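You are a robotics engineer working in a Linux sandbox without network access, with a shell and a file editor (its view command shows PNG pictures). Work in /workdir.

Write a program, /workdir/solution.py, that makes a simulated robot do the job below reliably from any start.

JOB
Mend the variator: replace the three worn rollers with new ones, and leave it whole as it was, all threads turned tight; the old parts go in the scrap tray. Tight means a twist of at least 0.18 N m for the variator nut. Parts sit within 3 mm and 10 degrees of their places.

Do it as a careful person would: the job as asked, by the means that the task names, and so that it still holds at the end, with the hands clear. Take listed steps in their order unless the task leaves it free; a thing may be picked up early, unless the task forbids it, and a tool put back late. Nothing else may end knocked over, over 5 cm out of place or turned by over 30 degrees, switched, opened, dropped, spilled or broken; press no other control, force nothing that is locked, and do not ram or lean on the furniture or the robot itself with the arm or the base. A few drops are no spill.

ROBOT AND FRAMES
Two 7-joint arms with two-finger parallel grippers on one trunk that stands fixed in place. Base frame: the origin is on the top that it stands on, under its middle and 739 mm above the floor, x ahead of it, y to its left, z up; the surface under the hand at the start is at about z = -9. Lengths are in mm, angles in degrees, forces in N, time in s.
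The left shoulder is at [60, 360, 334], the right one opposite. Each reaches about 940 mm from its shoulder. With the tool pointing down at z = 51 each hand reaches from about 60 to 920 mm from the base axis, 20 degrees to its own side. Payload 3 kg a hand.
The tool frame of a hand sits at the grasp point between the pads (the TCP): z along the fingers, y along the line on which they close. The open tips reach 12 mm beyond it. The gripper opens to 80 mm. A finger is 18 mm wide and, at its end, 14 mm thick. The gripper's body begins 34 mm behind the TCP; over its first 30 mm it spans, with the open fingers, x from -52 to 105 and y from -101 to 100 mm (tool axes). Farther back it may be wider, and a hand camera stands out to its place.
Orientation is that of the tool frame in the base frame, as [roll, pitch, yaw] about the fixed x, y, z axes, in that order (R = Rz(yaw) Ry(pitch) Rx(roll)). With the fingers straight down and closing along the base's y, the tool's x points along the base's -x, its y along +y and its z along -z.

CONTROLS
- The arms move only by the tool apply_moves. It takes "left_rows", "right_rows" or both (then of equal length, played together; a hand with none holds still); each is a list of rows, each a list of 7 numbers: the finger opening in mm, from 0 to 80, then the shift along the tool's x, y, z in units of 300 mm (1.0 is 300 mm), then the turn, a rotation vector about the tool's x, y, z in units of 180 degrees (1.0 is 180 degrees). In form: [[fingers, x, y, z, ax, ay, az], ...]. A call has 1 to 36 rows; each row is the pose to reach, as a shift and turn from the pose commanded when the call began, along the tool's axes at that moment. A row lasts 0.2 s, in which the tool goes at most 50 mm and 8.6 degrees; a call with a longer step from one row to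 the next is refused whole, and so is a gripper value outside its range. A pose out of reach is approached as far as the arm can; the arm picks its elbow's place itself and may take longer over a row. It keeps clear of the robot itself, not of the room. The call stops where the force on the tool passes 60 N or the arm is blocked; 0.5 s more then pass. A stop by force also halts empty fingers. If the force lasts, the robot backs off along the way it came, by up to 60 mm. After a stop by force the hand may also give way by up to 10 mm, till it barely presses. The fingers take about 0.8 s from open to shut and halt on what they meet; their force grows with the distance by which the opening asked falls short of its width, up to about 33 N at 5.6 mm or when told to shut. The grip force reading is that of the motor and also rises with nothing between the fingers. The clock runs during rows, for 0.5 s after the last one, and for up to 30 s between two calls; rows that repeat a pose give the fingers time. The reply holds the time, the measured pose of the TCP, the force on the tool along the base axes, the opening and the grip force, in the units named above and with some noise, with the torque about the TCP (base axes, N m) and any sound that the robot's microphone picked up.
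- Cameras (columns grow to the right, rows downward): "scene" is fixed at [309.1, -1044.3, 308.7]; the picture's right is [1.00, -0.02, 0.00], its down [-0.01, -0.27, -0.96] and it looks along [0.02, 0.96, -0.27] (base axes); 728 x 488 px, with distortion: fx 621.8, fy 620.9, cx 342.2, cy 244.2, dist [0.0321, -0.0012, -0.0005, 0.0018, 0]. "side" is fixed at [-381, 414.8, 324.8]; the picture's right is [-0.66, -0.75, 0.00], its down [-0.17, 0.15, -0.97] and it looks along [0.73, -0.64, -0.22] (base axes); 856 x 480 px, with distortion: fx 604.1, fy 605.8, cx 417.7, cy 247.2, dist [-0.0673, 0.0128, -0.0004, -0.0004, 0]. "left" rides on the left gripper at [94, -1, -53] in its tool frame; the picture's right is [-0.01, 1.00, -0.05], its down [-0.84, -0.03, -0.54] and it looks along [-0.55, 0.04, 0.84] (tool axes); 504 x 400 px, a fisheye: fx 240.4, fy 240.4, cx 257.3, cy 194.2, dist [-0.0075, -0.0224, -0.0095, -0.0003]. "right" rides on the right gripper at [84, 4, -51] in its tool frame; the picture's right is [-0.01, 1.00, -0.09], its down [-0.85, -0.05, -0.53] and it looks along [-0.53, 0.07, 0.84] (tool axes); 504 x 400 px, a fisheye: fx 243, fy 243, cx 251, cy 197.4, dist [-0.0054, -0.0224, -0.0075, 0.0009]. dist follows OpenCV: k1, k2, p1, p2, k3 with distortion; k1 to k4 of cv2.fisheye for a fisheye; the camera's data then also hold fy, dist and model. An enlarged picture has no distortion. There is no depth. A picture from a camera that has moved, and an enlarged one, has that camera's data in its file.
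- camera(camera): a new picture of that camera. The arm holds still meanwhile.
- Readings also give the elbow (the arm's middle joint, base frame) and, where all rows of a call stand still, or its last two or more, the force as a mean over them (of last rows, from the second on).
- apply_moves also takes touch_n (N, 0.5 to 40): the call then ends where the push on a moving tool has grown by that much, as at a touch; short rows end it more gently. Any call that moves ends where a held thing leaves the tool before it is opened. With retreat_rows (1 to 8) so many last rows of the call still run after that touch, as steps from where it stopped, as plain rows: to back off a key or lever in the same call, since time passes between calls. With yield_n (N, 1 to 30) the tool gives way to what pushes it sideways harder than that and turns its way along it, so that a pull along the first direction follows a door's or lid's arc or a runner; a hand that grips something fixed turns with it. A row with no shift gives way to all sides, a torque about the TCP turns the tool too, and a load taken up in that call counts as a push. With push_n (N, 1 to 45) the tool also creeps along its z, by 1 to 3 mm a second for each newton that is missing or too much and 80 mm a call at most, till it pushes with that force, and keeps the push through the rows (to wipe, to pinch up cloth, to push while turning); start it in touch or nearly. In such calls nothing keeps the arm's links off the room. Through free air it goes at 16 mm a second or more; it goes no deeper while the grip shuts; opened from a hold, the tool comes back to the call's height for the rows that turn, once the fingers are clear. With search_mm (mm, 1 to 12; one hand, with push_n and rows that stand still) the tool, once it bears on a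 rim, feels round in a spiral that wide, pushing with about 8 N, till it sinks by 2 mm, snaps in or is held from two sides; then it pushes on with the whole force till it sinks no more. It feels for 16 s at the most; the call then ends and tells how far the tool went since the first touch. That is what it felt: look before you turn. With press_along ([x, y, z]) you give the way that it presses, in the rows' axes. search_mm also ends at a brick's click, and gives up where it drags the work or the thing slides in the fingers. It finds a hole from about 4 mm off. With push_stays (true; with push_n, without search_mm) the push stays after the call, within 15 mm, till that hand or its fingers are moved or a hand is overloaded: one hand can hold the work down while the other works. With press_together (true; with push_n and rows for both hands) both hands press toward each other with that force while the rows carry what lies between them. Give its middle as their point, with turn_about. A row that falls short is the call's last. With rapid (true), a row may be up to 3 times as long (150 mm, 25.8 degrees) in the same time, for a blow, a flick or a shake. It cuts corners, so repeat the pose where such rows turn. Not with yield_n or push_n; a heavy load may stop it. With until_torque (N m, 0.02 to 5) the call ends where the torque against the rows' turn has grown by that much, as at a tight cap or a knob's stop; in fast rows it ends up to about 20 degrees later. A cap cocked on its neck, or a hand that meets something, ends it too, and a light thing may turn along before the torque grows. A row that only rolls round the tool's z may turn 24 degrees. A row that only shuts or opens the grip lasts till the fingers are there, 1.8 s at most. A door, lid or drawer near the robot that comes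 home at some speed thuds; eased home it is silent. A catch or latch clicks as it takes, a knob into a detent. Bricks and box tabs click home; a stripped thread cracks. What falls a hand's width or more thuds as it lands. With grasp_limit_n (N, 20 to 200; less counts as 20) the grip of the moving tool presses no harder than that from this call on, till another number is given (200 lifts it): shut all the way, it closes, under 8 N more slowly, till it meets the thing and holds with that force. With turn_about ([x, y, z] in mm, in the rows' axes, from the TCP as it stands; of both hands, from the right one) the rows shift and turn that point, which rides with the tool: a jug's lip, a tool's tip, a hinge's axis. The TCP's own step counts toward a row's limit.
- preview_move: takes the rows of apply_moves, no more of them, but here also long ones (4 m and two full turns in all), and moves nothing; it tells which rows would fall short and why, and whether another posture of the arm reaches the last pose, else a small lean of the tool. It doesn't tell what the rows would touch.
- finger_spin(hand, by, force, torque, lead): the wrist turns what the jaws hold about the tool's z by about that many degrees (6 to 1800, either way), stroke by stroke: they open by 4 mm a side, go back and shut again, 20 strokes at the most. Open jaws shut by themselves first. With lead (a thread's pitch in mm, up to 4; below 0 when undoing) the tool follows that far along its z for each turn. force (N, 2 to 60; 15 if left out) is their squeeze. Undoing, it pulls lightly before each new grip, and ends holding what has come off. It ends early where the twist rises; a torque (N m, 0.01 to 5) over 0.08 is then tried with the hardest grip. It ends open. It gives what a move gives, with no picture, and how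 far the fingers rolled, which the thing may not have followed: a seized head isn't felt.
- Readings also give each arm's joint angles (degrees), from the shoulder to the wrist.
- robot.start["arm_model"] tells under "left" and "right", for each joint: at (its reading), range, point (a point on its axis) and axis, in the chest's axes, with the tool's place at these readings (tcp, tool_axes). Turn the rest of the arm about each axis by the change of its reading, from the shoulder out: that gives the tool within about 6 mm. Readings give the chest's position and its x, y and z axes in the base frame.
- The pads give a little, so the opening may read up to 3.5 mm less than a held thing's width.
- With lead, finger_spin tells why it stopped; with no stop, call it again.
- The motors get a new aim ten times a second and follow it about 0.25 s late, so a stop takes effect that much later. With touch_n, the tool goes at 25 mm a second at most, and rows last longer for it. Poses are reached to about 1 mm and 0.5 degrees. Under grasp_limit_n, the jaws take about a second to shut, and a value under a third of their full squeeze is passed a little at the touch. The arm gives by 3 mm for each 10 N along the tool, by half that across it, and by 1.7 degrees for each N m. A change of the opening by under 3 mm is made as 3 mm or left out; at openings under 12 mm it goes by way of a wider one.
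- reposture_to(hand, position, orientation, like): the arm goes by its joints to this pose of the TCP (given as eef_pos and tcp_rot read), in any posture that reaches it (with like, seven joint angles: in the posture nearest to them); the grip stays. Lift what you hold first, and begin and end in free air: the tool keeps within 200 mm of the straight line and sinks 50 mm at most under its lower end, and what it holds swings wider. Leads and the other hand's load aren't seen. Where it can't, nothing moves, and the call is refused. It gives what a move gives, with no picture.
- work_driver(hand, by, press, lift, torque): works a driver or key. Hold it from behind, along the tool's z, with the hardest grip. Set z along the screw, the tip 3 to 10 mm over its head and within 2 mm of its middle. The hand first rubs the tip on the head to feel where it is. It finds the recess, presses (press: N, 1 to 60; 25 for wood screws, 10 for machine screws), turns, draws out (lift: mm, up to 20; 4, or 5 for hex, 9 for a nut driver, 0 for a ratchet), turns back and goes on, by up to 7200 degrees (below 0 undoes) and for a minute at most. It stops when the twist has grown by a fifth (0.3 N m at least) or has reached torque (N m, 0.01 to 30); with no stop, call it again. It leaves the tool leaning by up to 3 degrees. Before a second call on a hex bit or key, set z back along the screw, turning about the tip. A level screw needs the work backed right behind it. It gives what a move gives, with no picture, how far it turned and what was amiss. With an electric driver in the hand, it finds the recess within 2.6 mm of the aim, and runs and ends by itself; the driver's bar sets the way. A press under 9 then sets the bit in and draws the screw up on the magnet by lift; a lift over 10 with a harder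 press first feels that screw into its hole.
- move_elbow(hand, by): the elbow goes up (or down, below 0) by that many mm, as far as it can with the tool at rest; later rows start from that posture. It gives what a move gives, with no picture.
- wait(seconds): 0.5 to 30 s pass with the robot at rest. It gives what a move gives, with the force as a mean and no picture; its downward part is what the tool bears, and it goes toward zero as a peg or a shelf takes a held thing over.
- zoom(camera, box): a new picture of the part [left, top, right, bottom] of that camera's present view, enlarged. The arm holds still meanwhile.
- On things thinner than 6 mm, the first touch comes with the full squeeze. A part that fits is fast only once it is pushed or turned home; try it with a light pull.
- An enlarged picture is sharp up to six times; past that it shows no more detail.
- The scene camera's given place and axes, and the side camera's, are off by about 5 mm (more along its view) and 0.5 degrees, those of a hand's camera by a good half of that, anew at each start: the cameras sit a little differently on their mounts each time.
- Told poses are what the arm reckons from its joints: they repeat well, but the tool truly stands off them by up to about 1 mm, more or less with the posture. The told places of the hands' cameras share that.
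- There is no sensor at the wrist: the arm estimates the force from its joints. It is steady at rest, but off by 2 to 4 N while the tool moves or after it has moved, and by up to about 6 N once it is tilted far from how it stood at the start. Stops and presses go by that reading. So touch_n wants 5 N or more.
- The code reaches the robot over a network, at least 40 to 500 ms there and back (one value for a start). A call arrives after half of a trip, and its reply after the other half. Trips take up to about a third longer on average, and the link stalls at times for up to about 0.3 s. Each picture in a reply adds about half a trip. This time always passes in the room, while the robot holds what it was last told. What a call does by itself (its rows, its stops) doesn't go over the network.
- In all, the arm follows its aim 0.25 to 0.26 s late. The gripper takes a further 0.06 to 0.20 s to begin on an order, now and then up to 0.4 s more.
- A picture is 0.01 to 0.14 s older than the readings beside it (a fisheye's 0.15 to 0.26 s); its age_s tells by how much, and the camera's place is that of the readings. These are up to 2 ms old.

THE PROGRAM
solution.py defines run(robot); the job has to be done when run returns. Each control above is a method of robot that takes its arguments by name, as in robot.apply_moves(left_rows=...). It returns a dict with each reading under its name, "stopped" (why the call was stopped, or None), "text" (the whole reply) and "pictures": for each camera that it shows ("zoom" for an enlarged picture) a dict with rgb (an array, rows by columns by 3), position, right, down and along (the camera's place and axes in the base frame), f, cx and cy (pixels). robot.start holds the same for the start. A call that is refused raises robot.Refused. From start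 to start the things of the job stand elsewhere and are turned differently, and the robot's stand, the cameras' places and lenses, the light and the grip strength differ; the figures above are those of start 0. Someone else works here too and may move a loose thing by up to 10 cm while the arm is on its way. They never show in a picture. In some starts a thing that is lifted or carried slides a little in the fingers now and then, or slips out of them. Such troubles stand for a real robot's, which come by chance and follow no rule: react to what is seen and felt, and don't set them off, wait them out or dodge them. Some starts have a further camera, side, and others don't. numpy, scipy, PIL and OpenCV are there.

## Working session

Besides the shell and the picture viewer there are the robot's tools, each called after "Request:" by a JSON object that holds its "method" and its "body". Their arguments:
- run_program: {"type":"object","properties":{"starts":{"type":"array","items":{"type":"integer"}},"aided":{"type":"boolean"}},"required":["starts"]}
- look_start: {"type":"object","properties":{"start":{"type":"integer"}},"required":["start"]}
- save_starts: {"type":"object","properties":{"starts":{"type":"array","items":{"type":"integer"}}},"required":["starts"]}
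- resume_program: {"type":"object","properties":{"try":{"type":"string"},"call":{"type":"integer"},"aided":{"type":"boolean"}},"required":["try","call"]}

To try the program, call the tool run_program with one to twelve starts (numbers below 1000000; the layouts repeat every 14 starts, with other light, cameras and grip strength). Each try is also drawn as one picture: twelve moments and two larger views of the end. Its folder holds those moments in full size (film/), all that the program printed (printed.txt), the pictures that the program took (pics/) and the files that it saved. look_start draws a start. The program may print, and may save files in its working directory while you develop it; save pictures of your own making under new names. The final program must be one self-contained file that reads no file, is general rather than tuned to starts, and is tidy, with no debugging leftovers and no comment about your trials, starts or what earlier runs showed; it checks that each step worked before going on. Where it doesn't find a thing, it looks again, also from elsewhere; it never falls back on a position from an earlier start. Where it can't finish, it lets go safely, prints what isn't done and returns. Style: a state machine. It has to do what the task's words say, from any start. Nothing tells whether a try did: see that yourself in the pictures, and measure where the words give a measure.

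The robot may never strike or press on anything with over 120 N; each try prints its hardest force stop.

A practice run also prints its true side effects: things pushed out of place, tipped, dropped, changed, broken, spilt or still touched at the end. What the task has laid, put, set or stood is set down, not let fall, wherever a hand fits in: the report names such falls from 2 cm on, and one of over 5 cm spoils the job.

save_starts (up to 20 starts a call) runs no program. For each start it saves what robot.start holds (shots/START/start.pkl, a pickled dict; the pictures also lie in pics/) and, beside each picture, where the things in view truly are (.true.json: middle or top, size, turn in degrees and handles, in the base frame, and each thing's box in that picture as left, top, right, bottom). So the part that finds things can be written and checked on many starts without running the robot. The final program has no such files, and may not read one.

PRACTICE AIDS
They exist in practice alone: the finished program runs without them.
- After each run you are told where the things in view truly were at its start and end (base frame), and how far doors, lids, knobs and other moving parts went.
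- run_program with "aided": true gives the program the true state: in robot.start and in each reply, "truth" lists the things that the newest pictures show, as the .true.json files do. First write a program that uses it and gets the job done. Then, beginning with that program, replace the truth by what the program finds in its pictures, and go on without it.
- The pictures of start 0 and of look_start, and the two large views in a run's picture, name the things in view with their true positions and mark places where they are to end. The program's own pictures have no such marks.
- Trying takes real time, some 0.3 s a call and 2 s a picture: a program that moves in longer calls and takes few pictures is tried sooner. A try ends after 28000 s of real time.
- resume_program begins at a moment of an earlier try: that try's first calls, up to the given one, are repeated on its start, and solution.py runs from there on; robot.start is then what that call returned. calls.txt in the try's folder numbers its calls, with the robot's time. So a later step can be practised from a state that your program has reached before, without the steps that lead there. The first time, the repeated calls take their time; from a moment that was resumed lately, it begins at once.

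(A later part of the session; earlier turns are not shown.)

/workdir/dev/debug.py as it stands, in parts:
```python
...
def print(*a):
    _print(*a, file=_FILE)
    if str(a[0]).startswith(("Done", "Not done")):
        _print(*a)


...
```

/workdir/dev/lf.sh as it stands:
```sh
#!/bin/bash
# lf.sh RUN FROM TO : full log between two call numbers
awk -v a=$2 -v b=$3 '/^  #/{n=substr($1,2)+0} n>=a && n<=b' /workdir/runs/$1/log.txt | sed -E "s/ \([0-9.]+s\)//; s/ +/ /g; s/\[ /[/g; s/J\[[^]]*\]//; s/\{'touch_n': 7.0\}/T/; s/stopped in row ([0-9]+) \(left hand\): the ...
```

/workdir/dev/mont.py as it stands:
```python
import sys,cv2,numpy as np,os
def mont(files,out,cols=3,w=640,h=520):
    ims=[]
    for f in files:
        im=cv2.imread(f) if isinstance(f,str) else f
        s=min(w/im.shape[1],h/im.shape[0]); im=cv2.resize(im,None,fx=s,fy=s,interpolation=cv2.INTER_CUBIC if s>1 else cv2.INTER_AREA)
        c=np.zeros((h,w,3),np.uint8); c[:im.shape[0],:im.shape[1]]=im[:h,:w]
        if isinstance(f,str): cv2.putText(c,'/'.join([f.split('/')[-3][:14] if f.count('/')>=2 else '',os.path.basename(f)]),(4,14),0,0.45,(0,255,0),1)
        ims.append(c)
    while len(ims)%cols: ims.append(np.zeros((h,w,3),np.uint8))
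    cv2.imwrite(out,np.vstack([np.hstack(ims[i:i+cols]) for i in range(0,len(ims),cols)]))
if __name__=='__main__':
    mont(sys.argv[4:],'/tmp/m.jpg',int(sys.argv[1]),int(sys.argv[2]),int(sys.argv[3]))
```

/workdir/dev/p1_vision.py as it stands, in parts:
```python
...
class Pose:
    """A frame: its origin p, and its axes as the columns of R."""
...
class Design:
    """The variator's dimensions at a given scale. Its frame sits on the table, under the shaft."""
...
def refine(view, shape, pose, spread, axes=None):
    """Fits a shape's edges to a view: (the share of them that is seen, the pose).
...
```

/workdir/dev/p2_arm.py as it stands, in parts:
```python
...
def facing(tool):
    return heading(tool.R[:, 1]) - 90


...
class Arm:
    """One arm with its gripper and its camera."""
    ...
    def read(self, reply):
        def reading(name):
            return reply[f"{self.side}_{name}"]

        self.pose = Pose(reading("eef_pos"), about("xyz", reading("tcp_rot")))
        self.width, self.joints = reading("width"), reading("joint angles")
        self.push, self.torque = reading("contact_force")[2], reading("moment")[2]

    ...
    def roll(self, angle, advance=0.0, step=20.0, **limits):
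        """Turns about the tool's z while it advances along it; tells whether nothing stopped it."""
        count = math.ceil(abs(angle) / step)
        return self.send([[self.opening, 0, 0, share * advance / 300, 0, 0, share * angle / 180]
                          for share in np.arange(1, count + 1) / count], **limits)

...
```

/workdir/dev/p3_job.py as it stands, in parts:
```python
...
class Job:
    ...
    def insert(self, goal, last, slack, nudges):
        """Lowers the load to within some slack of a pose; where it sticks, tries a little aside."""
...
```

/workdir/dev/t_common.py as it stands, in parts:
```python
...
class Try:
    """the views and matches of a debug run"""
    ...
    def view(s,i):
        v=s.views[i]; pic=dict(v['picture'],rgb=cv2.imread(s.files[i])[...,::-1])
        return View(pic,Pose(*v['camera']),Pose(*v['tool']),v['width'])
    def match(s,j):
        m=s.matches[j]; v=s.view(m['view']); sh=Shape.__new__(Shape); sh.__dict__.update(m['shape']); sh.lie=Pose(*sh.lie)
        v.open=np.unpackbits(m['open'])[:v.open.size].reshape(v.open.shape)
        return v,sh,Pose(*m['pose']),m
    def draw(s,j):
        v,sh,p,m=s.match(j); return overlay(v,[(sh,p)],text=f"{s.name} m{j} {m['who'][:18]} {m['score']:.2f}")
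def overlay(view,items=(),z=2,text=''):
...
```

```bash
cd /workdir && ls runs/016_start2 runs/016_start2/film | head -40; cat dev/show.py dev/t_common.py
```

```text
runs/016_start2:
calls.txt
film
film.png
log.txt
percept.pkl
pics
printed.txt
solution.py

runs/016_start2/film:
00_0s.png
01_47s.png
02_88s.png
03_111s.png
04_159s.png
05_231s.png
06_327s.png
07_463s.png
08_632s.png
09_739s.png
10_868s.png
11_971s.png
"""show.py run m3 m4 v7 ... [run2 m1 ...] -> /tmp/m.jpg"""
import sys; sys.path.insert(0,'/workdir/dev')
from t_common import *
ims=[]
for a in sys.argv[1:]:
    if a[0]=='m': ims.append(T.draw(int(a[1:])))
    elif a[0]=='v': ims.append(overlay(T.view(int(a[1:])),text=f'{T.name} {a}'))
    else: T=Try(a)
n=len(ims); cols=min(n,3) if n<=6 else 4 if n<=12 else 6
w=520 if n<=6 else 420 if n<=12 else 300
mont(ims,'/tmp/m.jpg',cols,w,w)
import sys,pickle,time,glob,os
sys.path.insert(0,'/workdir/dev')
for _f in ('p1_vision','p2_arm','p3_job'):
    if os.path.exists(f'/workdir/dev/{_f}.py'): exec(compile(open(f'/workdir/dev/{_f}.py').read(),f'/workdir/dev/{_f}.py','exec'))
from mont import mont
np.set_printoptions(precision=2,suppress=True,linewidth=160)
class Try:
    """the views and matches of a debug run"""
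    def __init__(s,folder):
        s.dir=folder if os.path.isdir(folder) else '/workdir/runs/'+folder
        s.name=os.path.basename(s.dir.rstrip('/'))
        d=pickle.load(open(s.dir+'/percept.pkl','rb')); s.views,s.matches=d['views'],d['matches']
        s.files=sorted([f for f in glob.glob(s.dir+'/pics/*.png') if not os.path.basename(f).startswith('000_')],key=lambda f:int(os.path.basename(f).split('_')[0]))
        s.files=s.files[len(s.files)-len(s.views):]
    def view(s,i):
        v=s.views[i]; pic=dict(v['picture'],rgb=cv2.imread(s.files[i])[...,::-1])
        return View(pic,Pose(*v['camera']),Pose(*v['tool']),v['width'])
    def match(s,j):
        m=s.matches[j]; v=s.view(m['view']); sh=Shape.__new__(Shape); sh.__dict__.update(m['shape']); sh.lie=Pose(*sh.lie)
        v.open=np.unpackbits(m['open'])[:v.open.size].reshape(v.open.shape)
        return v,sh,Pose(*m['pose']),m
    def draw(s,j):
        v,sh,p,m=s.match(j); return overlay(v,[(sh,p)],text=f"{s.name} m{j} {m['who'][:18]} {m['score']:.2f}")
def overlay(view,items=(),z=2,text=''):
    im=np.clip(view.rgb[...,::-1],0,255).astype(np.uint8).copy()
    im[view.open==0]=(im[view.open==0]*0.8+np.array([0,0,35])).astype(np.uint8)
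    im=cv2.resize(im,None,fx=z,fy=z,interpolation=cv2.INTER_CUBIC)
    for shape,pose in items:
        _,_,px,_=view.edges(shape,pose)
        for x,y in px: cv2.circle(im,(int(round((x+.5)*z-.5)),int(round((y+.5)*z-.5))),2,(0,255,0),-1)
    cv2.putText(im,text,(4,30),0,1.1,(0,255,255),2)
    return im
```

```bash
cd /workdir && cat > /tmp/a.py <<'E'
import sys; sys.path.insert(0,'/workdir/dev')
from t_common import *
T=Try('016_start12')
ims=[overlay(T.view(21),z=2),T.draw(24),T.draw(68),T.draw(69)]
mont(ims,'/tmp/m.jpg',2,800,800)
E
python3 /tmp/a.py
```

```text
(no output)
```

View /tmp/m.jpg

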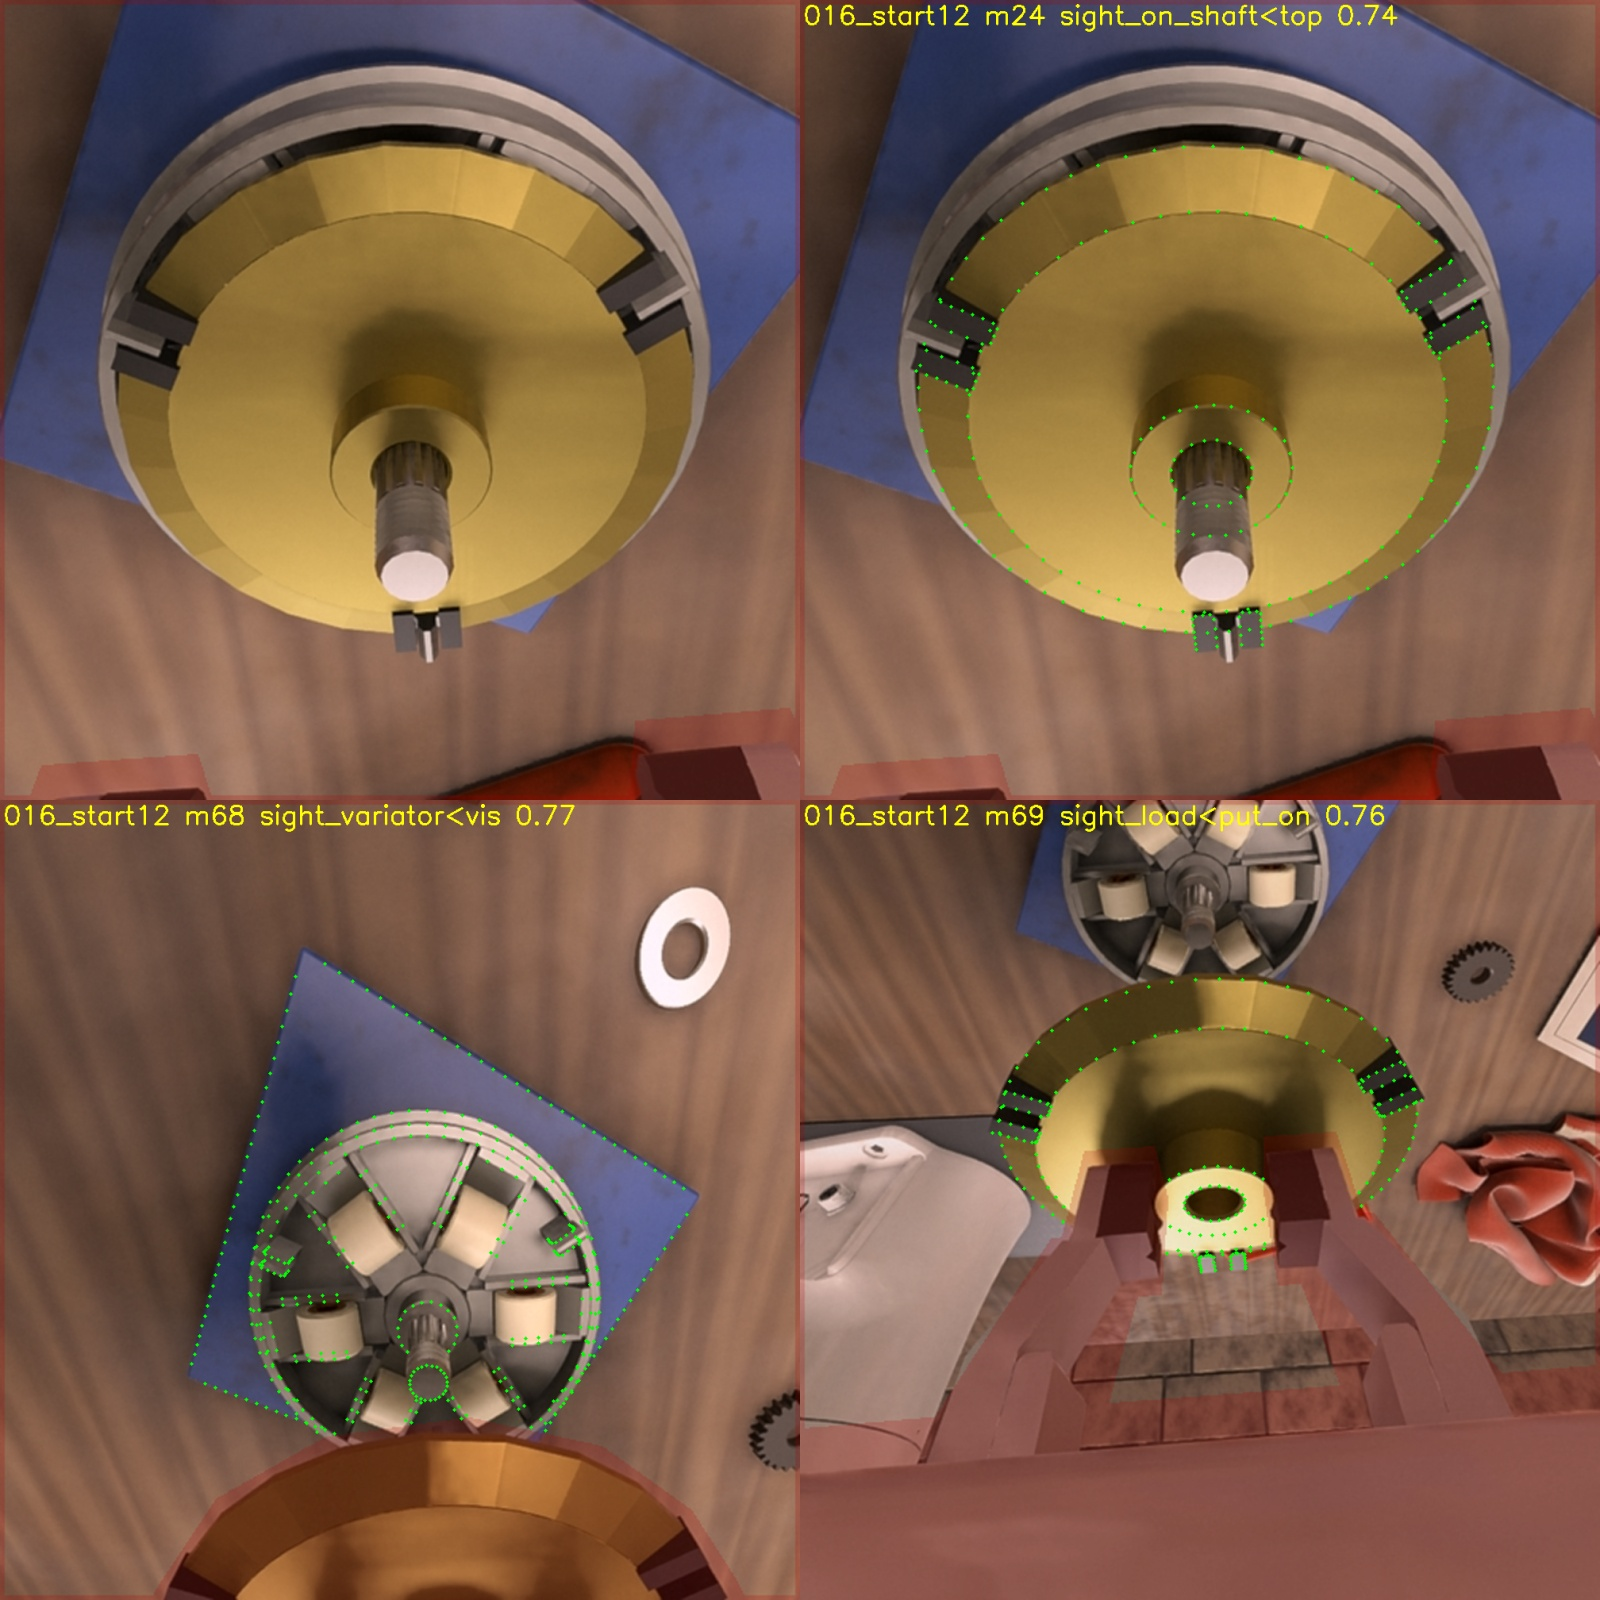

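```bash
cd /workdir && cat > dev/exp.sh <<'E'
#!/bin/bash
# exp.sh FILE : debug build whose run() is the experiment in FILE
cd /workdir; cat dev/p1_vision.py dev/p2_arm.py dev/p3_job.py $1 dev/debug.py > solution.py
E
chmod +x dev/exp.sh; cat > /tmp/x.py <<'E'

def run(robot):
    arm=Arm.__new__(Arm); arm.robot,arm.side=robot,"left"; arm.read(robot.start); arm.opening=0.0
    def shots():
        robot.zoom(camera="left",box=[130,130,250,250]); robot.zoom(camera="left",box=[255,130,375,250]); robot.zoom(camera="left",box=[195,170,315,290])
    r=robot.wait(seconds=1); print(r["text"])
    robot.camera(camera="left")
    shots()
    for k in range(12):
        arm.roll(0.01,1.0)
        if arm.push>25: break
    shots()
E
dev/exp.sh /tmp/x.py
```

```text
(no output)
```

Request:
{"method": "resume_program", "body": {"try": "016_start12", "call": 346, "aided": true}}

```text
start 12: the program ran to its end; ended at 526 s after 20 calls; force stops 0; side effects: va ramp is still touched; picture: runs/017_start12/film.png
truly, at the start (base frame, mm): variator pulley middle [280.0, -88.0, 42.0], turned -117.0 degrees; cream roller middle [240.0, 260.0, 16.0], turned 166.0 degrees; cream roller middle [229.0, 215.0, 16.0], turned -10.0 degrees; cream roller middle [251.0, 305.0, 16.0], turned 166.0 degrees; ramp plate middle [280.0, -88.0, 55.0], turned -117.0 degrees; starter gear middle [280.0, -88.0, 67.0], turned -117.0 degrees; thick washer middle [280.0, -88.0, 74.0], turned -117.0 degrees; variator nut middle [280.0, -88.0, 83.0], turned 170.0 degrees; scrap tray top [324.0, -326.0, 2.0], turned -64.0 degrees; variator leaflet middle [603.0, -18.0, 122.0], turned -94.0 degrees; black rag middle [544.0, 287.0, 15.0], its own corners [[600.0, 326.0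, 10.0], [554.0, 317.0, -1.0], [579.0, 293.0, 22.0], [590.0, 277.0, -1.0]], 23% lying open; red towel middle [568.0, -367.0, 18.0], its own corners [[581.0, -369.0, -1.0], [465.0, -310.0, 1.0], [533.0, -436.0, 2.0], [638.0, -381.0, -1.0]], 20% lying open; blue roller board middle [310.0, 214.0, 7.0], turned -104.0 degrees; scrap tray middle [324.0, -326.0, 15.0], turned -64.0 degrees
truly, at the end (base frame, mm): variator pulley middle [280.0, -88.0, 42.0], turned -117.0 degrees; cream roller middle [293.0, -61.0, 41.0], turned -117.0 degrees; cream roller middle [310.0, -86.0, 41.0], turned 3.0 degrees; cream roller middle [263.0, -62.0, 41.0], turned 123.0 degrees; cream roller middle [250.0, -90.0, 41.0], turned 3.0 degrees; ramp plate middle [280.0, -89.0, 64.0], turned -123.0 degrees; starter gear middle [442.0, -155.0, 2.0], turned -53.0 degrees; thick washer middle [356.0, 5.0, 0.0], turned -148.0 degrees; variator nut middle [294.0, 44.0, 3.0], turned -160.0 degrees; worn roller middle [312.0, -302.0, 11.0], turned 110.0 degrees; worn roller middle [337.0, -355.0, 11.0], turned 111.0 degrees; worn roller middle [322.0, -329.0, 11.0], turned 111.0 degrees; scrap tray top [324.0, -327.0, 2.0], turned -65.0 degrees; scrap tray middle [324.0, -327.0, 15.0], turned -65.0 degrees; blue roller board middle [310.0, 214.0, 7.0], turned -104.0 degrees; variator leaflet middle [603.0, -18.0, 122.0], turned -94.0 degrees
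```

```bash
cd /workdir && dev/lf.sh 017_start12 0 100 | grep '#' ; ls runs/017_start12/pics | tail -8; python3 - <<'E'
import sys,glob,cv2; sys.path.insert(0,'/workdir/dev')
from mont import mont
fs=sorted(glob.glob('/workdir/runs/017_start12/pics/*.png'))[-7:]
mont([cv2.imread(f) for f in fs[1:]],'/tmp/m.jpg',3,520,520)
E
```

```text
 #1 r wait0 t516.3 [499.8 -669.6 550.2] y-35.0 l0.1 w80.0 F[3.1 -0.1 -0.5] Mz-0.07  {'seconds': 1} 
 #6 a1 t517.4 [280.2 -88.7 75.3] y-86.6 l-0.3 w24.6 F[-1.1 0.9 1.2] Mz0.07  
 #7 a1 t518.2 [280.2 -88.8 75.2] y-86.6 l-0.4 w24.6 F[-1.1 -0.1 2.8] Mz0.04  
 #8 a1 t518.9 [280.2 -88.8 75.2] y-86.6 l-0.4 w24.6 F[-2.2 2.3 8. ] Mz-0.03  
 #9 a1 t519.7 [280.2 -88.8 75.2] y-86.6 l-0.4 w24.6 F[-2.7 3.4 9.8] Mz-0.04  
 #10 a1 t520.5 [280.2 -88.8 75.2] y-86.6 l-0.4 w24.6 F[-2.9 4.4 12.3] Mz0.01  
 #11 a1 t521.2 [280.2 -88.8 75.2] y-86.6 l-0.4 w24.6 F[-3.4 5.3 15.2] Mz0.0  
 #12 a1 t522.0 [280.2 -88.8 75.2] y-86.6 l-0.4 w24.6 F[-3.7 6. 17.6] Mz0.05  
 #13 a1 t522.7 [280.2 -88.9 74.9] y-86.6 l-0.4 w24.6 F[-4.1 6.5 19.8] Mz0.07  
 #14 a1 t523.5 [280.3 -88.8 74.5] y-86.7 l-0.5 w24.6 F[-3.5 3.7 20.6] Mz0.08  
 #15 a1 t524.3 [280.2 -89.1 73.9] y-86.7 l-0.5 w24.6 F[-3.8 3.7 20.6] Mz0.17  
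 #16 a1 t525.0 [280.2 -89.1 73.9] y-86.7 l-0.5 w24.6 F[-4.5 5.9 25. ] Mz0.09  
 #17 a1 t525.8 [280.2 -89.1 73.9] y-86.7 l-0.5 w24.6 F[-4.8 6.7 27.5] Mz0.11  
396_zoom.json
396_zoom.png
409_zoom.json
409_zoom.png
410_zoom.json
410_zoom.png
411_zoom.json
411_zoom.png
```

View /tmp/m.jpg

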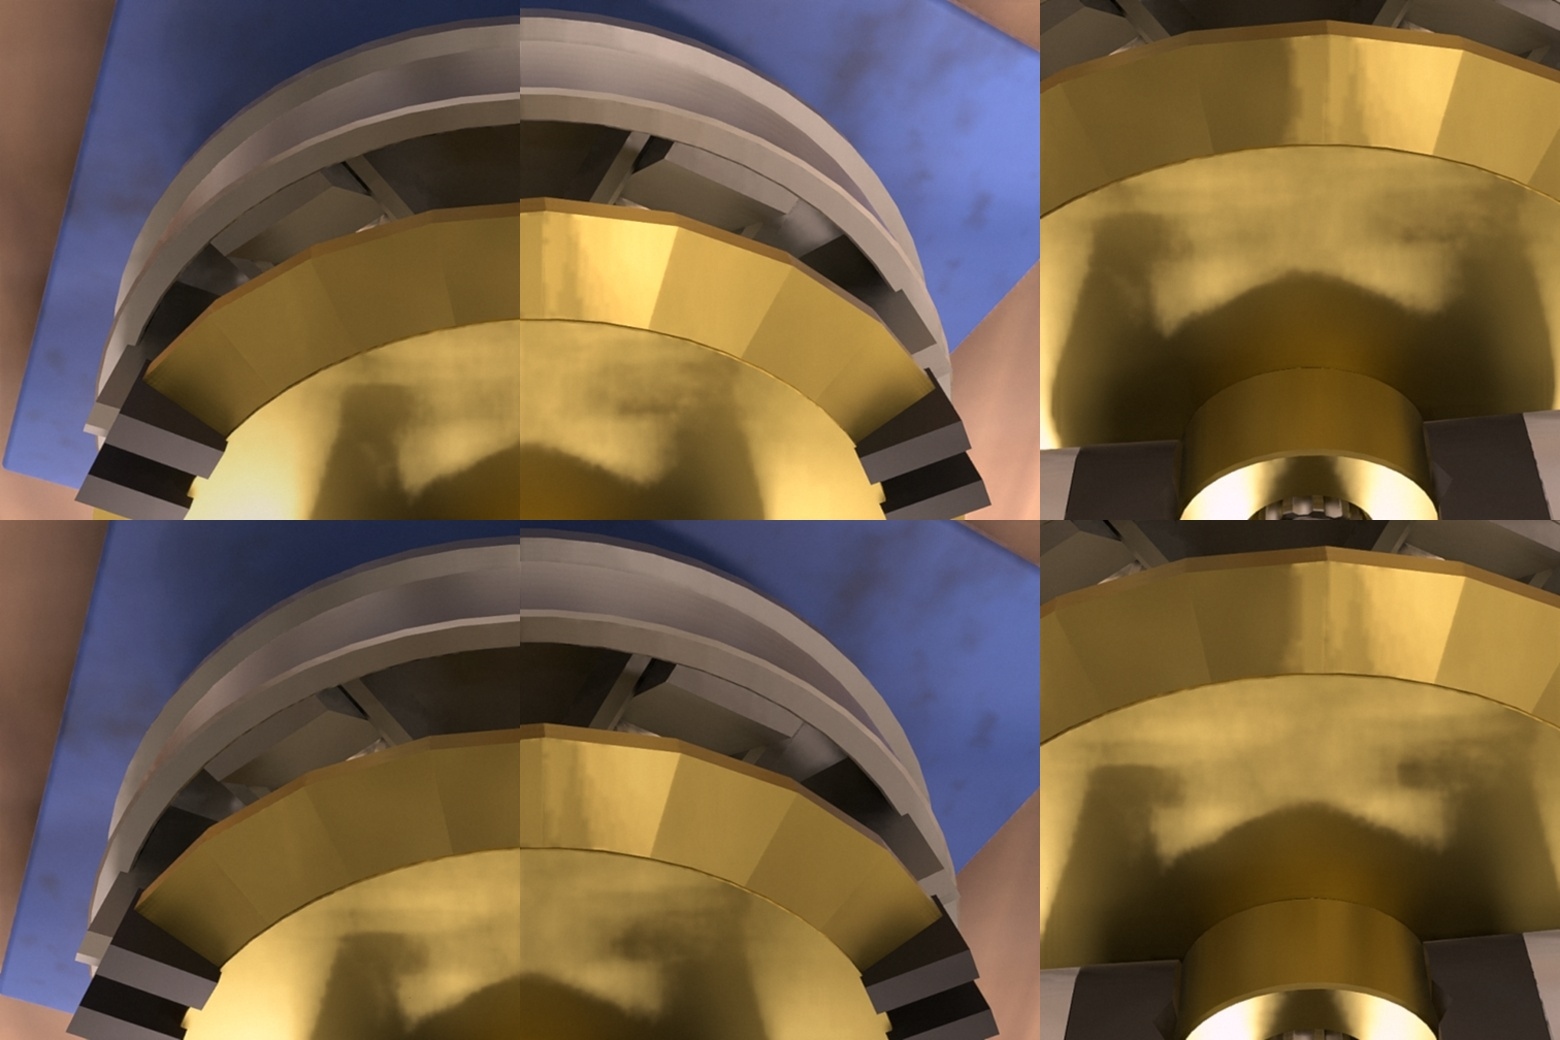

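```bash
cd /workdir && cat > /tmp/a.py <<'E'
import sys; sys.path.insert(0,'/workdir/dev')
from t_common import *
for r in ('016_start12','016_start2'):
  T=Try(r)
  for j,m in enumerate(T.matches):
    if len(m['shape']['points'])!=len(Design(1).parts['plate'].shape.points): continue
    v=T.views[m['view']]
    t=[x for x in v['truth'] if 'ramp' in x['name']]
    print(r,j,v['call'],m['who'],round(Pose(*m['pose']).yaw,1),round(facing(Pose(*v['tool'])),1),[{k:x[k] for k in x if k in('middle','turn','turn_deg','turned')} for x in t])
print(t)
E
python3 /tmp/a.py
```

```text
016_start12 24 140 sight_on_shaft<top_part -116.9 -86.9 [{}]
016_start12 25 154 sight_lying<lay_down -105.9 -69.9 [{}]
016_start12 67 320 sight_lying<fetch -105.8 -75.8 [{}]
016_start12 69 331 sight_load<put_on -117.2 -86.8 [{}]
016_start12 71 364 sight_load<put_on -117.0 -86.4 [{}]
016_start12 72 401 sight_lying<lay_down -105.2 -70.1 [{}]
016_start12 73 405 sight_lying<fetch -105.2 -74.9 [{}]
016_start12 75 416 sight_load<put_on -117.2 -86.7 [{}]
016_start12 77 449 sight_load<put_on -116.0 -86.7 [{}]
016_start12 78 485 sight_lying<lay_down -105.3 -69.9 [{}]
016_start12 79 489 sight_lying<fetch -105.3 -75.4 [{}]
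016_start12 81 500 sight_load<put_on -117.2 -86.7 [{}]
016_start12 82 539 sight_lying<lay_down -104.9 -70.0 [{}]
016_start2 26 157 sight_on_shaft<top_part -140.2 -110.1 [{}]
016_start2 27 171 sight_lying<lay_down -106.3 -69.9 [{}]
016_start2 71 348 sight_lying<fetch -106.3 -76.5 [{}]
016_start2 73 359 sight_load<put_on -140.5 -110.5 [{}]
016_start2 75 395 sight_load<put_on -140.1 -109.9 [{}]
016_start2 76 432 sight_lying<lay_down -105.2 -70.0 [{}]
016_start2 77 436 sight_lying<fetch -105.1 -75.1 [{}]
016_start2 79 447 sight_load<put_on -140.5 -110.1 [{}]
016_start2 81 482 sight_on_shaft<top_part -141.4 -109.7 [{}]
[{'name': 'ramp plate', 'centre': [355.0, -222.0, 50.0], 'size': [98.0, 98.0, 16.0], 'yaw': -141.0, 'tilt': 0, 'foot_top_z': [42.0, 58.0]}]
```

```bash
cd /workdir && sed -i "s/('middle','turn','turn_deg','turned')/('centre','yaw','tilt')/" /tmp/a.py && python3 /tmp/a.py | head -22; python3 dev/show.py 016_start12 m25 m67 m69
```

```text
016_start12 24 140 sight_on_shaft<top_part -116.9 -86.9 [{'centre': [280.0, -88.0, 55.0], 'yaw': -117.0, 'tilt': 0}]
016_start12 25 154 sight_lying<lay_down -105.9 -69.9 [{'centre': [192.0, 58.0, 6.0], 'yaw': -106.0, 'tilt': 0}]
016_start12 67 320 sight_lying<fetch -105.8 -75.8 [{'centre': [192.0, 58.0, 6.0], 'yaw': -106.0, 'tilt': 0}]
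016_start12 69 331 sight_load<put_on -117.2 -86.8 [{'centre': [282.0, -118.0, 152.0], 'yaw': -117.0, 'tilt': 0}]
016_start12 71 364 sight_load<put_on -117.0 -86.4 [{'centre': [282.0, -118.0, 153.0], 'yaw': -122.0, 'tilt': 0}]
016_start12 72 401 sight_lying<lay_down -105.2 -70.1 [{'centre': [192.0, 59.0, 6.0], 'yaw': -105.0, 'tilt': 0}]
016_start12 73 405 sight_lying<fetch -105.2 -74.9 [{'centre': [192.0, 59.0, 6.0], 'yaw': -105.0, 'tilt': 0}]
016_start12 75 416 sight_load<put_on -117.2 -86.7 [{'centre': [282.0, -118.0, 152.0], 'yaw': -117.0, 'tilt': 0}]
016_start12 77 449 sight_load<put_on -116.0 -86.7 [{'centre': [282.0, -118.0, 153.0], 'yaw': -121.0, 'tilt': 0}]
016_start12 78 485 sight_lying<lay_down -105.3 -69.9 [{'centre': [192.0, 58.0, 6.0], 'yaw': -105.0, 'tilt': 0}]
016_start12 79 489 sight_lying<fetch -105.3 -75.4 [{'centre': [192.0, 58.0, 6.0], 'yaw': -105.0, 'tilt': 0}]
016_start12 81 500 sight_load<put_on -117.2 -86.7 [{'centre': [282.0, -118.0, 153.0], 'yaw': -117.0, 'tilt': 0}]
016_start12 82 539 sight_lying<lay_down -104.9 -70.0 [{'centre': [192.0, 58.0, 6.0], 'yaw': -105.0, 'tilt': 0}]
016_start2 26 157 sight_on_shaft<top_part -140.2 -110.1 [{'centre': [353.0, -222.0, 50.0], 'yaw': -140.0, 'tilt': 0}]
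016_start2 27 171 sight_lying<lay_down -106.3 -69.9 [{'centre': [247.0, -124.0, 1.0], 'yaw': -106.0, 'tilt': 0}]
016_start2 71 348 sight_lying<fetch -106.3 -76.5 [{'centre': [247.0, -124.0, 1.0], 'yaw': -106.0, 'tilt': 0}]
016_start2 73 359 sight_load<put_on -140.5 -110.5 [{'centre': [344.0, -250.0, 147.0], 'yaw': -140.0, 'tilt': 0}]
016_start2 75 395 sight_load<put_on -140.1 -109.9 [{'centre': [343.0, -251.0, 148.0], 'yaw': -146.0, 'tilt': 0}]
016_start2 76 432 sight_lying<lay_down -105.2 -70.0 [{'centre': [248.0, -123.0, 1.0], 'yaw': -105.0, 'tilt': 0}]
016_start2 77 436 sight_lying<fetch -105.1 -75.1 [{'centre': [248.0, -123.0, 1.0], 'yaw': -105.0, 'tilt': 0}]
016_start2 79 447 sight_load<put_on -140.5 -110.1 [{'centre': [344.0, -250.0, 148.0], 'yaw': -140.0, 'tilt': 1}]
016_start2 81 482 sight_on_shaft<top_part -141.4 -109.7 [{'centre': [355.0, -222.0, 50.0], 'yaw': -141.0, 'tilt': 0}]
```

View /tmp/m.jpg

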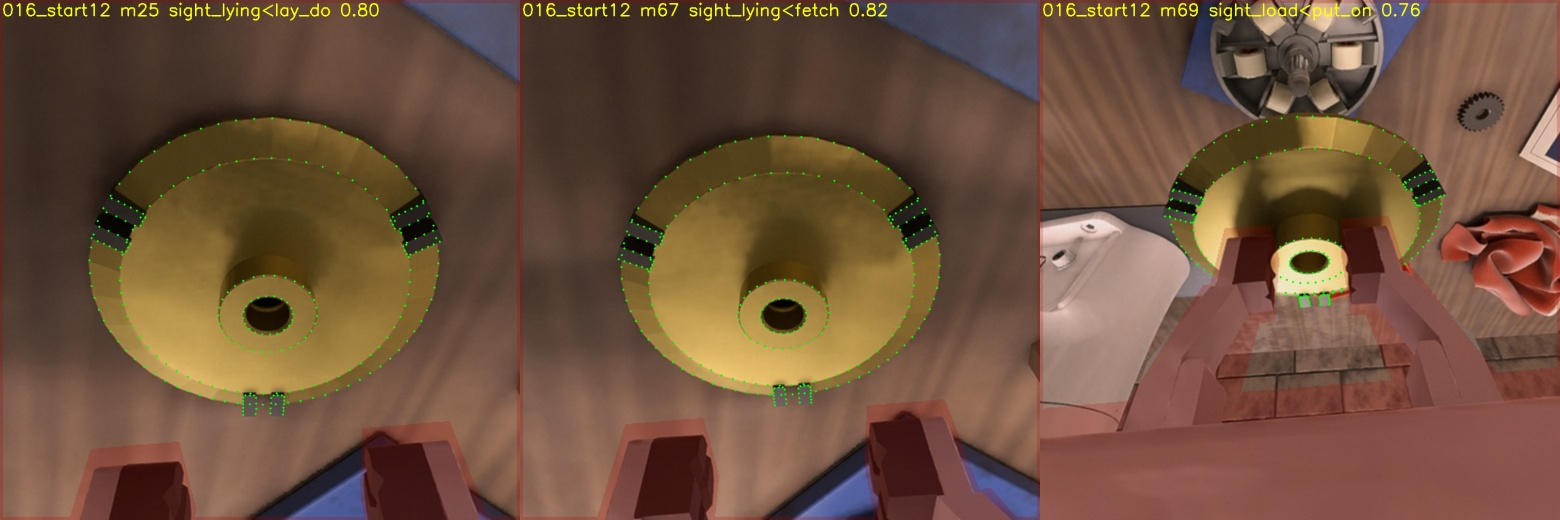

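```bash
cd /workdir && cat > /tmp/a.py <<'E'
import sys; sys.path.insert(0,'/workdir/dev')
from t_common import *
for r in sorted(glob.glob('runs/01[0-6]_*')):
  if not os.path.exists(r+'/percept.pkl'): continue
  T=Try(r); out=[]
  for j,m in enumerate(T.matches):
    v=T.views[m['view']]
    if 'lay_down' not in m['who'] and 'on_shaft' not in m['who']: continue
    for n,k in (('plate','ramp'),('washer','washer'),('gear','gear')):
      if len(m['shape']['points'])==len(Design(1).parts[n].shape.points):
        t=[x for x in v['truth'] if k in x['name']]
        if t: out.append((n[0],m['who'][6:8],round((facing(Pose(*v['tool']))-t[0]['yaw'])%360)))
  print(r,out)
E
python3 /tmp/a.py; grep -B12 -m1 'does not reach' runs/016_start11/log.txt | cut -c1-260;  grep -B60 -m1 'does not reach' runs/016_start11/log.txt | grep -E 'sight_var' | cut -c1-200
```

```text
runs/010_start11 []
runs/010_start2 []
runs/011_start10 []
runs/011_start11 []
runs/011_start12 []
runs/011_start2 []
runs/011_start6 []
runs/011_start7 []
runs/012_start0 []
runs/013_start0 []
runs/014_start1 [('w', 'on', 270), ('w', 'ly', 269), ('g', 'on', 270), ('g', 'ly', 267), ('p', 'on', 270), ('p', 'ly', 270)]
runs/014_start12 [('w', 'on', 30), ('w', 'ly', 33), ('g', 'on', 30), ('g', 'ly', 27), ('p', 'on', 30), ('p', 'ly', 36)]
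runs/015_start1 [('w', 'on', 270), ('w', 'ly', 270), ('g', 'on', 270), ('g', 'ly', 267), ('p', 'on', 270), ('p', 'ly', 269)]
runs/015_start11 [('w', 'on', 34), ('w', 'ly', 35), ('g', 'on', 34), ('g', 'ly', 27), ('p', 'on', 30), ('p', 'ly', 36)]
runs/015_start12 [('w', 'on', 30), ('w', 'ly', 33), ('g', 'on', 30), ('g', 'ly', 27), ('p', 'on', 31), ('p', 'ly', 36)]
runs/015_start2 []
runs/016_start11 [('w', 'on', 39), ('w', 'ly', 37), ('g', 'on', 39), ('g', 'ly', 43), ('p', 'on', 30), ('p', 'ly', 31)]
runs/016_start12 [('w', 'on', 30), ('w', 'ly', 33), ('g', 'on', 30), ('g', 'ly', 28), ('p', 'on', 30), ('p', 'ly', 36), ('p', 'ly', 35), ('p', 'ly', 35), ('p', 'ly', 35)]
runs/016_start2 [('w', 'on', 30), ('w', 'ly', 30), ('g', 'on', 30), ('g', 'ly', 27), ('p', 'on', 30), ('p', 'ly', 36), ('p', 'ly', 35), ('p', 'on', 31), ('g', 'on', 12), ('w', 'on', 5)]
  #197 l apply31 t396.2 [ 355.4 -350.3   26.5] y112.5 l25.2 w13.0 F[-1.5  2.1  6.1] Mz-0.1 J[49, 60, 20, 84, -45, 17, -151] {'touch_n': 7.0}  
  #198 l apply2 t398.2 [ 355.3 -350.3   26.4] y112.5 l25.0 w20.0 F[0.4 0.9 0.9] Mz-0.12 J[49, 60, 20, 84, -45, 17, -151]   
  #199 l apply5 t400.1 [ 355.8 -349.6   73.2] y112.6 l25.0 w20.0 F[ 0.3 -0.4 -0.7] Mz-0.14 J[47, 54, 23, 88, -44, 20, -152]   
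EXTRACT
  #200 preview: row 3, 4, 5 (row 3: the arm would meet the other arm; short by 129.0 mm and 50.0 degrees; another
  #201 l apply10 t403.5 [ 357.1 -160.4  190.2] y112.5 l25.1 w20.0 F[-0.8 -1.5 -0.4] Mz-0.01 J[17, 19, 40, 132, -34, 10, -164]   
  #202 l repos0 t407.2 [ 300.1 -105.1  190.3] y-137.0 l27.8 w20.0 F[ 0.3  1.2 -2. ] Mz-0.03 J[88, 14, -18, 124, -26, 57, -51]   
  #203 preview: row 1, 2, 3 (row 1: the arm would meet the other arm; short by 21.0 mm and 0.0 degrees; another
  #204 l repos0 t409.4 [ 300.  -105.5  189.8] y-137.1 l28.2 w20.0 F[ 0.5  1.7 -2.1] Mz0.0 J[110, 17, -42, 124, -18, 55, -56]   
  #205 preview: row 1, 2, 3 (row 1: the arm would meet the other arm; short by 16.0 mm and 0.0 degrees; another
  #206 l repos0 t412.4 [ 300.2 -105.5  189.8] y-137.2 l28.1 w20.0 F[ 0.6  1.7 -1.5] Mz0.03 J[62, 14, 9, 123, -32, 60, -46]   
  #207 preview: row 1, 2, 3 (row 1: the arm would meet the other arm; short by 19.0 mm and 0.0 degrees; another
EXTRACT: the left arm does not reach [ 211. -105.  131.]
  #158 v25 m28 sight_variator<visit_shaft score 0.72 at [231.7 -86.6  -3.7] off [-0.6  0.1 -0.2] yaw -77.2 tilt 0.1 (0.2s)
  #166 v27 m32 sight_variator<visit_seat score 0.76 at [232.  -86.7  -3.6] off [ 0.4 -0.2 -0.1] yaw -77.2 tilt 0.3 (0.2s)
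  #185 v29 m33 sight_variator<visit_seat score 0.82 at [231.6 -86.   -3.8] off [-0.4  0.7 -0.3] yaw -77.2 tilt 0.1 (0.2s)
```

```bash
cd /workdir && cat > /tmp/a.py <<'E'
import sys; sys.path.insert(0,'/workdir/dev')
from t_common import *
import re
for r in sorted(glob.glob('runs/01[4-6]_*')):
  if not os.path.exists(r+'/percept.pkl'): continue
  T=Try(r); out=[]
  cal=[l for l in open(r+'/log.txt') if 'CAL' in l]
  if not cal: continue
  n=[float(x) for x in re.findall(r'-?\d+\.?\d*',cal[0])]; table=n[-2]+n[-1]
  for j,m in enumerate(T.matches):
    if 'lay_down' not in m['who']: continue
    v,sh,p,m=T.match(j)
    sc,q=refine(v,sh,p,(3,3,3,.05,.05,10))
    out.append((len(sh.points),round(p.p[2]-table,1),round(q.p[2]-table,1)))
  print(r,[f"{a}:{b}/{c}" for a,b,c in out])
E
python3 /tmp/a.py; dev/lf.sh 016_start2 112 140 | grep -A22 -m1 TAKE_OFF
```

```text
runs/014_start1 ['86:-0.2/-1.2', '88:-1.5/-1.7', '156:7.4/9.7', '260:-0.8/-0.8']
runs/014_start12 ['86:-2.0/-1.8', '88:-1.5/-1.6', '156:-1.1/1.1', '260:-0.9/-0.7']
runs/015_start1 ['86:-0.6/-1.5', '88:-1.3/-1.6', '156:7.1/9.7', '260:-1.0/-0.7']
runs/015_start11 ['86:7.1/6.7', '88:-1.8/-1.2', '156:6.9/9.8', '260:-1.0/-0.9']
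runs/015_start12 ['86:-1.8/-1.9', '88:-1.7/-1.8', '156:-1.6/1.0', '260:-0.2/-1.1', '112:-0.1/1.7']
runs/016_start11 ['86:7.4/7.0', '88:-1.3/-1.4', '156:7.2/10.1', '260:-0.8/-0.5']
runs/016_start12 ['86:-1.9/-1.4', '88:-1.5/-1.3', '156:-1.4/1.1', '260:-0.9/-0.7', '260:-1.2/-0.8', '260:-1.3/-0.9', '260:-1.3/-1.1']
runs/016_start2 ['86:-1.0/-1.7', '88:1.6/0.8', '156:7.1/9.7', '260:-0.7/-0.8', '112:8.1/8.6', '260:-1.5/-0.9']
TAKE_OFF
 #119 a11 t226.0 [353.1 -222.9 129.2] y-110.2 l0.1 w25.9 F[1.9 -0.6 0.5] Mz0.12  
 #120 v16 m19 variator<visit_shaft 0.83 at [353.5 -223.1 -5.6] off [0.9 -0.3 0.1] yaw -140.0 tilt 0.1
 #121 v17 m20 on_shaft<top_part 0.67 at [353.4 -223. 66.6] off [-0. 0.1 0. ] yaw -139.0 tilt 0.0
 #122 a2 t228.5 [353. -222.9 129.3] y-110.2 l0.1 w33.8 F[1.9 -0.5 0.6] Mz0.13  
 #123 a4 t230.0 [353.1 -223.5 91.1] y-110.2 l0.1 w33.8 F[3. -1.3 -0.2] Mz-0.02  
 #124 a3 t231.4 [353.6 -223.4 87.4] y-109.7 l0.0 w33.8 F[1.4 -1.5 1.6] Mz-0.06  T 
 #125 a3 t232.8 [353.3 -222.5 83.7] y-109.7 l0.0 w33.8 F[2.3 -1.8 1.2] Mz0.0  T 
 #126 a3 t234.1 [353.1 -223.2 79.7] y-110.2 l-0.3 w33.8 F[0.2 -1.5 -0.1] Mz-0.08  T 
 #127 a2 t235.6 [353.1 -223.1 79.5] y-110.2 l-0.3 w24.2 F[0.2 -1.5 0. ] Mz-0.08  
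 #128 a6 t237.6 [353.8 -222.2 105. ] y-110.2 l-0.3 w24.2 F[1.4 -3.2 -1.8] Mz0.01  
LAY_DOWN
 #130 a11 t241.4 [406.1 -74.7 47.1] y-70.0 l-0.5 w24.2 F[1.8 -1. -0.7] Mz0.04  
 #131 a3 t242.8 [405.6 -74.6 31.7] y-70.1 l-0.0 w24.2 F[1.7 -1.2 1.5] Mz0.12  
 #132 a20 t247.3 [405.2 -74.6 8.8] y-70.0 l-0.5 w24.2 F[-0.2 -1.2 3.3] Mz0.05  T STOP18
 #133 a2 t248.7 [405.5 -74.1 8.4] y-70.1 l-0.5 w33.4 F[0.9 -1.4 0.8] Mz0.01  
 #134 a5 t250.4 [406.8 -74.2 64.2] y-70.0 l-0.2 w33.4 F[-1.2 -1.5 -1. ] Mz0.12  
 #135 v18 m21 lying<lay_down 0.77 at [405.5 -72.3 -4.1] off [0. 2. -0.] yaw -103.1 tilt 0.0
TAKE_OFF
 #137 a11 t254.1 [352.8 -223.2 129. ] y-110.0 l-0.3 w33.4 F[2.2 -0.4 -0.1] Mz0.13  
 #138 v19 m22 variator<visit_shaft 0.84 at [353.6 -223.1 -5.9] off [0.2 0. -0.2] yaw -140.1 tilt 0.2
 #139 v20 m23 on_shaft<top_part 0.61 at [353.4 -223.3 58.4] off [-0.3 -0.3 0. ] yaw -135.3 tilt 0.0
 #140 a2 t256.4 [352.9 -223.1 129. ] y-109.9 l-0.3 w45.4 F[2.3 -0.5 -0.1] Mz0.12  
```

```bash
cd /workdir && python3 dev/show.py 016_start2 m21 m87 m90; python3 - <<'E'
import pickle
d=pickle.load(open('/workdir/runs/016_start2/percept.pkl','rb'))
for i in (17,18,70,74): print([t for t in d['views'][i]['truth'] if 'washer' in t['name']])
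E
```

```text
[{'name': 'thick washer', 'centre': [353.0, -222.0, 69.0], 'size': [26.0, 25.0, 5.0], 'yaw': -140.0, 'tilt': 0, 'foot_top_z': [66.0, 71.0]}]
[{'name': 'thick washer', 'centre': [406.0, -74.0, -5.0], 'size': [26.0, 25.0, 5.0], 'yaw': -100.0, 'tilt': 0, 'foot_top_z': [-7.0, -3.0]}]
[{'name': 'thick washer', 'centre': [406.0, -74.0, -5.0], 'size': [26.0, 25.0, 5.0], 'yaw': -100.0, 'tilt': 0, 'foot_top_z': [-7.0, -3.0]}]
[{'name': 'thick washer', 'centre': [413.0, -75.0, -5.0], 'size': [26.0, 25.0, 5.0], 'yaw': -116.0, 'tilt': 0, 'foot_top_z': [-7.0, -3.0]}]
```

View /tmp/m.jpg

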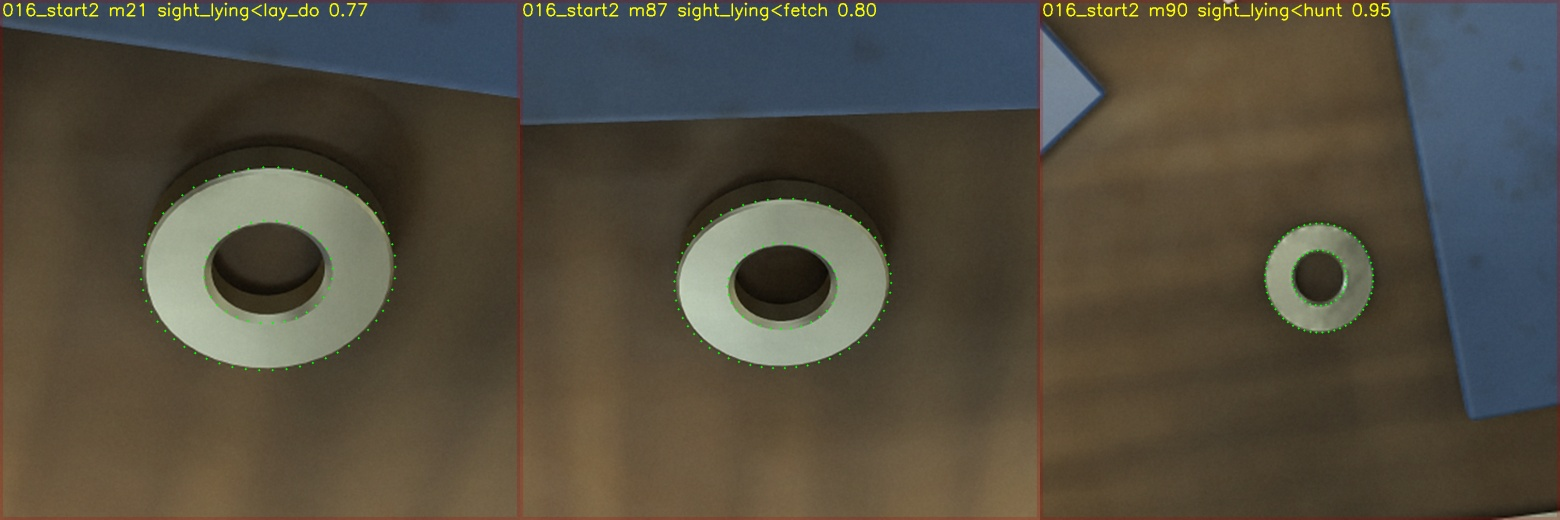

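```bash
cd /workdir && cat /tmp/t1.py; python3 - <<'E'
import pickle
d=pickle.load(open('/workdir/runs/016_start2/percept.pkl','rb'))
last=None
for i,v in enumerate(d['views']):
    t=[t for t in v['truth'] if 'leaflet' in t['name']]
    if t and t!=last: print(i,v['call'],t); last=t
E
```

```text
import sys; sys.path.insert(0,'/workdir/dev')
from t_common import *
ims=[]
for n in (2,6,7,10,11,12):
    T=Try(f'011_start{n}'); wide=T.view(0)
    import json
    tr={t['name']:t for f in glob.glob(f'/workdir/shots/{n}/pics/*.true.json') for t in json.load(open(f)) if 'centre' in t}
    tr.update({t['name']:t for v in T.views for t in v['truth'] if 'centre' in t})
    table=tr['variator pulley']['foot_top_z'][0]; D=Design(tr['variator pulley']['size'][0]/145)
    J=Job.__new__(Job); J.table=table; J.design=D
    t0=time.time()
    J.look=lambda p=None:T.view(1); V,_=J.find_blue(wide,D.variator[4],D.foot,62)
    J.look=lambda p=None:T.view(2); B,close=J.find_blue(wide,D.board_edges,D.board)
    J.sight_tray(wide,BENCH_MIDDLE,BENCH_HALF)
    0 and print(n,V.p,round(V.yaw),tr['variator pulley']['centre'],tr['variator pulley']['yaw'],B.p,round(B.yaw),tr['blue roller board']['centre'],tr['blue roller board']['yaw'],'tray',tr['scrap tray']['centre'],tr['scrap tray']['yaw'],tr['scrap tray']['size'])
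    bl=find_blobs(wide,(*BENCH_MIDDLE,table+12),BENCH_HALF,12,24)
    b=Bench(wide,close,B,V,D)
    im=Chart(wide,Pose((*BENCH_MIDDLE,table)),BENCH_HALF,2).rgb[...,::-1].copy()
    im[b.bare[0]]+=(0,35,0); im[b.bare[1]]+=(0,50,50); im[b.tall]*=0.5
    im=np.clip(im,0,255).astype(np.uint8)
    px=lambda p:tuple(int(v) for v in (p[:2]-b.points[0,0,:2])/2)
    for p in bl: cv2.circle(im,px(p),6,(255,0,255),1)
    if not handy(V.p,420):
        w=b.work_place(V); print('  slide',w and w.p)
        if w is not None: V=w
    cv2.polylines(im,[cv2.convexHull(np.array([px(p) for p in V.place(box(D.foot))]))],True,(255,255,255))
    lying=[]
    for name in ('plate','nut','washer','gear'):
        c=b.spots(D.parts[name],V,lying)
        if not c: print('  none',name); continue
        p=c[0].p; lying.append(Item(name,D.parts[name],c[0])); print('  ',name,round(c[0].yaw),p,len(c),end=';')
        cv2.circle(im,px(p),int(D.parts[name].radius/2),(0,0,255),2)
    print(round(time.time()-t0,1)); ims.append(im[:,100:430])
mont(ims,'/tmp/m.jpg',3,400,630)
0 5 [{'name': 'variator leaflet', 'centre': [586.0, -221.0, 134.0], 'size': [449.0, 206.0, 284.0], 'yaw': -86.0, 'tilt': 0, 'foot_top_z': [-7.0, 276.0]}]
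18 135 [{'name': 'variator leaflet', 'centre': [587.0, -221.0, 134.0], 'size': [449.0, 206.0, 284.0], 'yaw': -86.0, 'tilt': 0, 'foot_top_z': [-7.0, 276.0]}]
71 533 [{'name': 'variator leaflet', 'centre': [587.0, -222.0, 134.0], 'size': [449.0, 206.0, 284.0], 'yaw': -86.0, 'tilt': 0, 'foot_top_z': [-7.0, 276.0]}]
76 553 [{'name': 'variator leaflet', 'centre': [588.0, -222.0, 134.0], 'size': [449.0, 206.0, 284.0], 'yaw': -87.0, 'tilt': 0, 'foot_top_z': [-7.0, 276.0]}]
78 573 [{'name': 'variator leaflet', 'centre': [589.0, -222.0, 134.0], 'size': [449.0, 206.0, 284.0], 'yaw': -87.0, 'tilt': 0, 'foot_top_z': [-7.0, 276.0]}]
79 584 [{'name': 'variator leaflet', 'centre': [590.0, -222.0, 134.0], 'size': [449.0, 206.0, 284.0], 'yaw': -87.0, 'tilt': 0, 'foot_top_z': [-7.0, 276.0]}]
```

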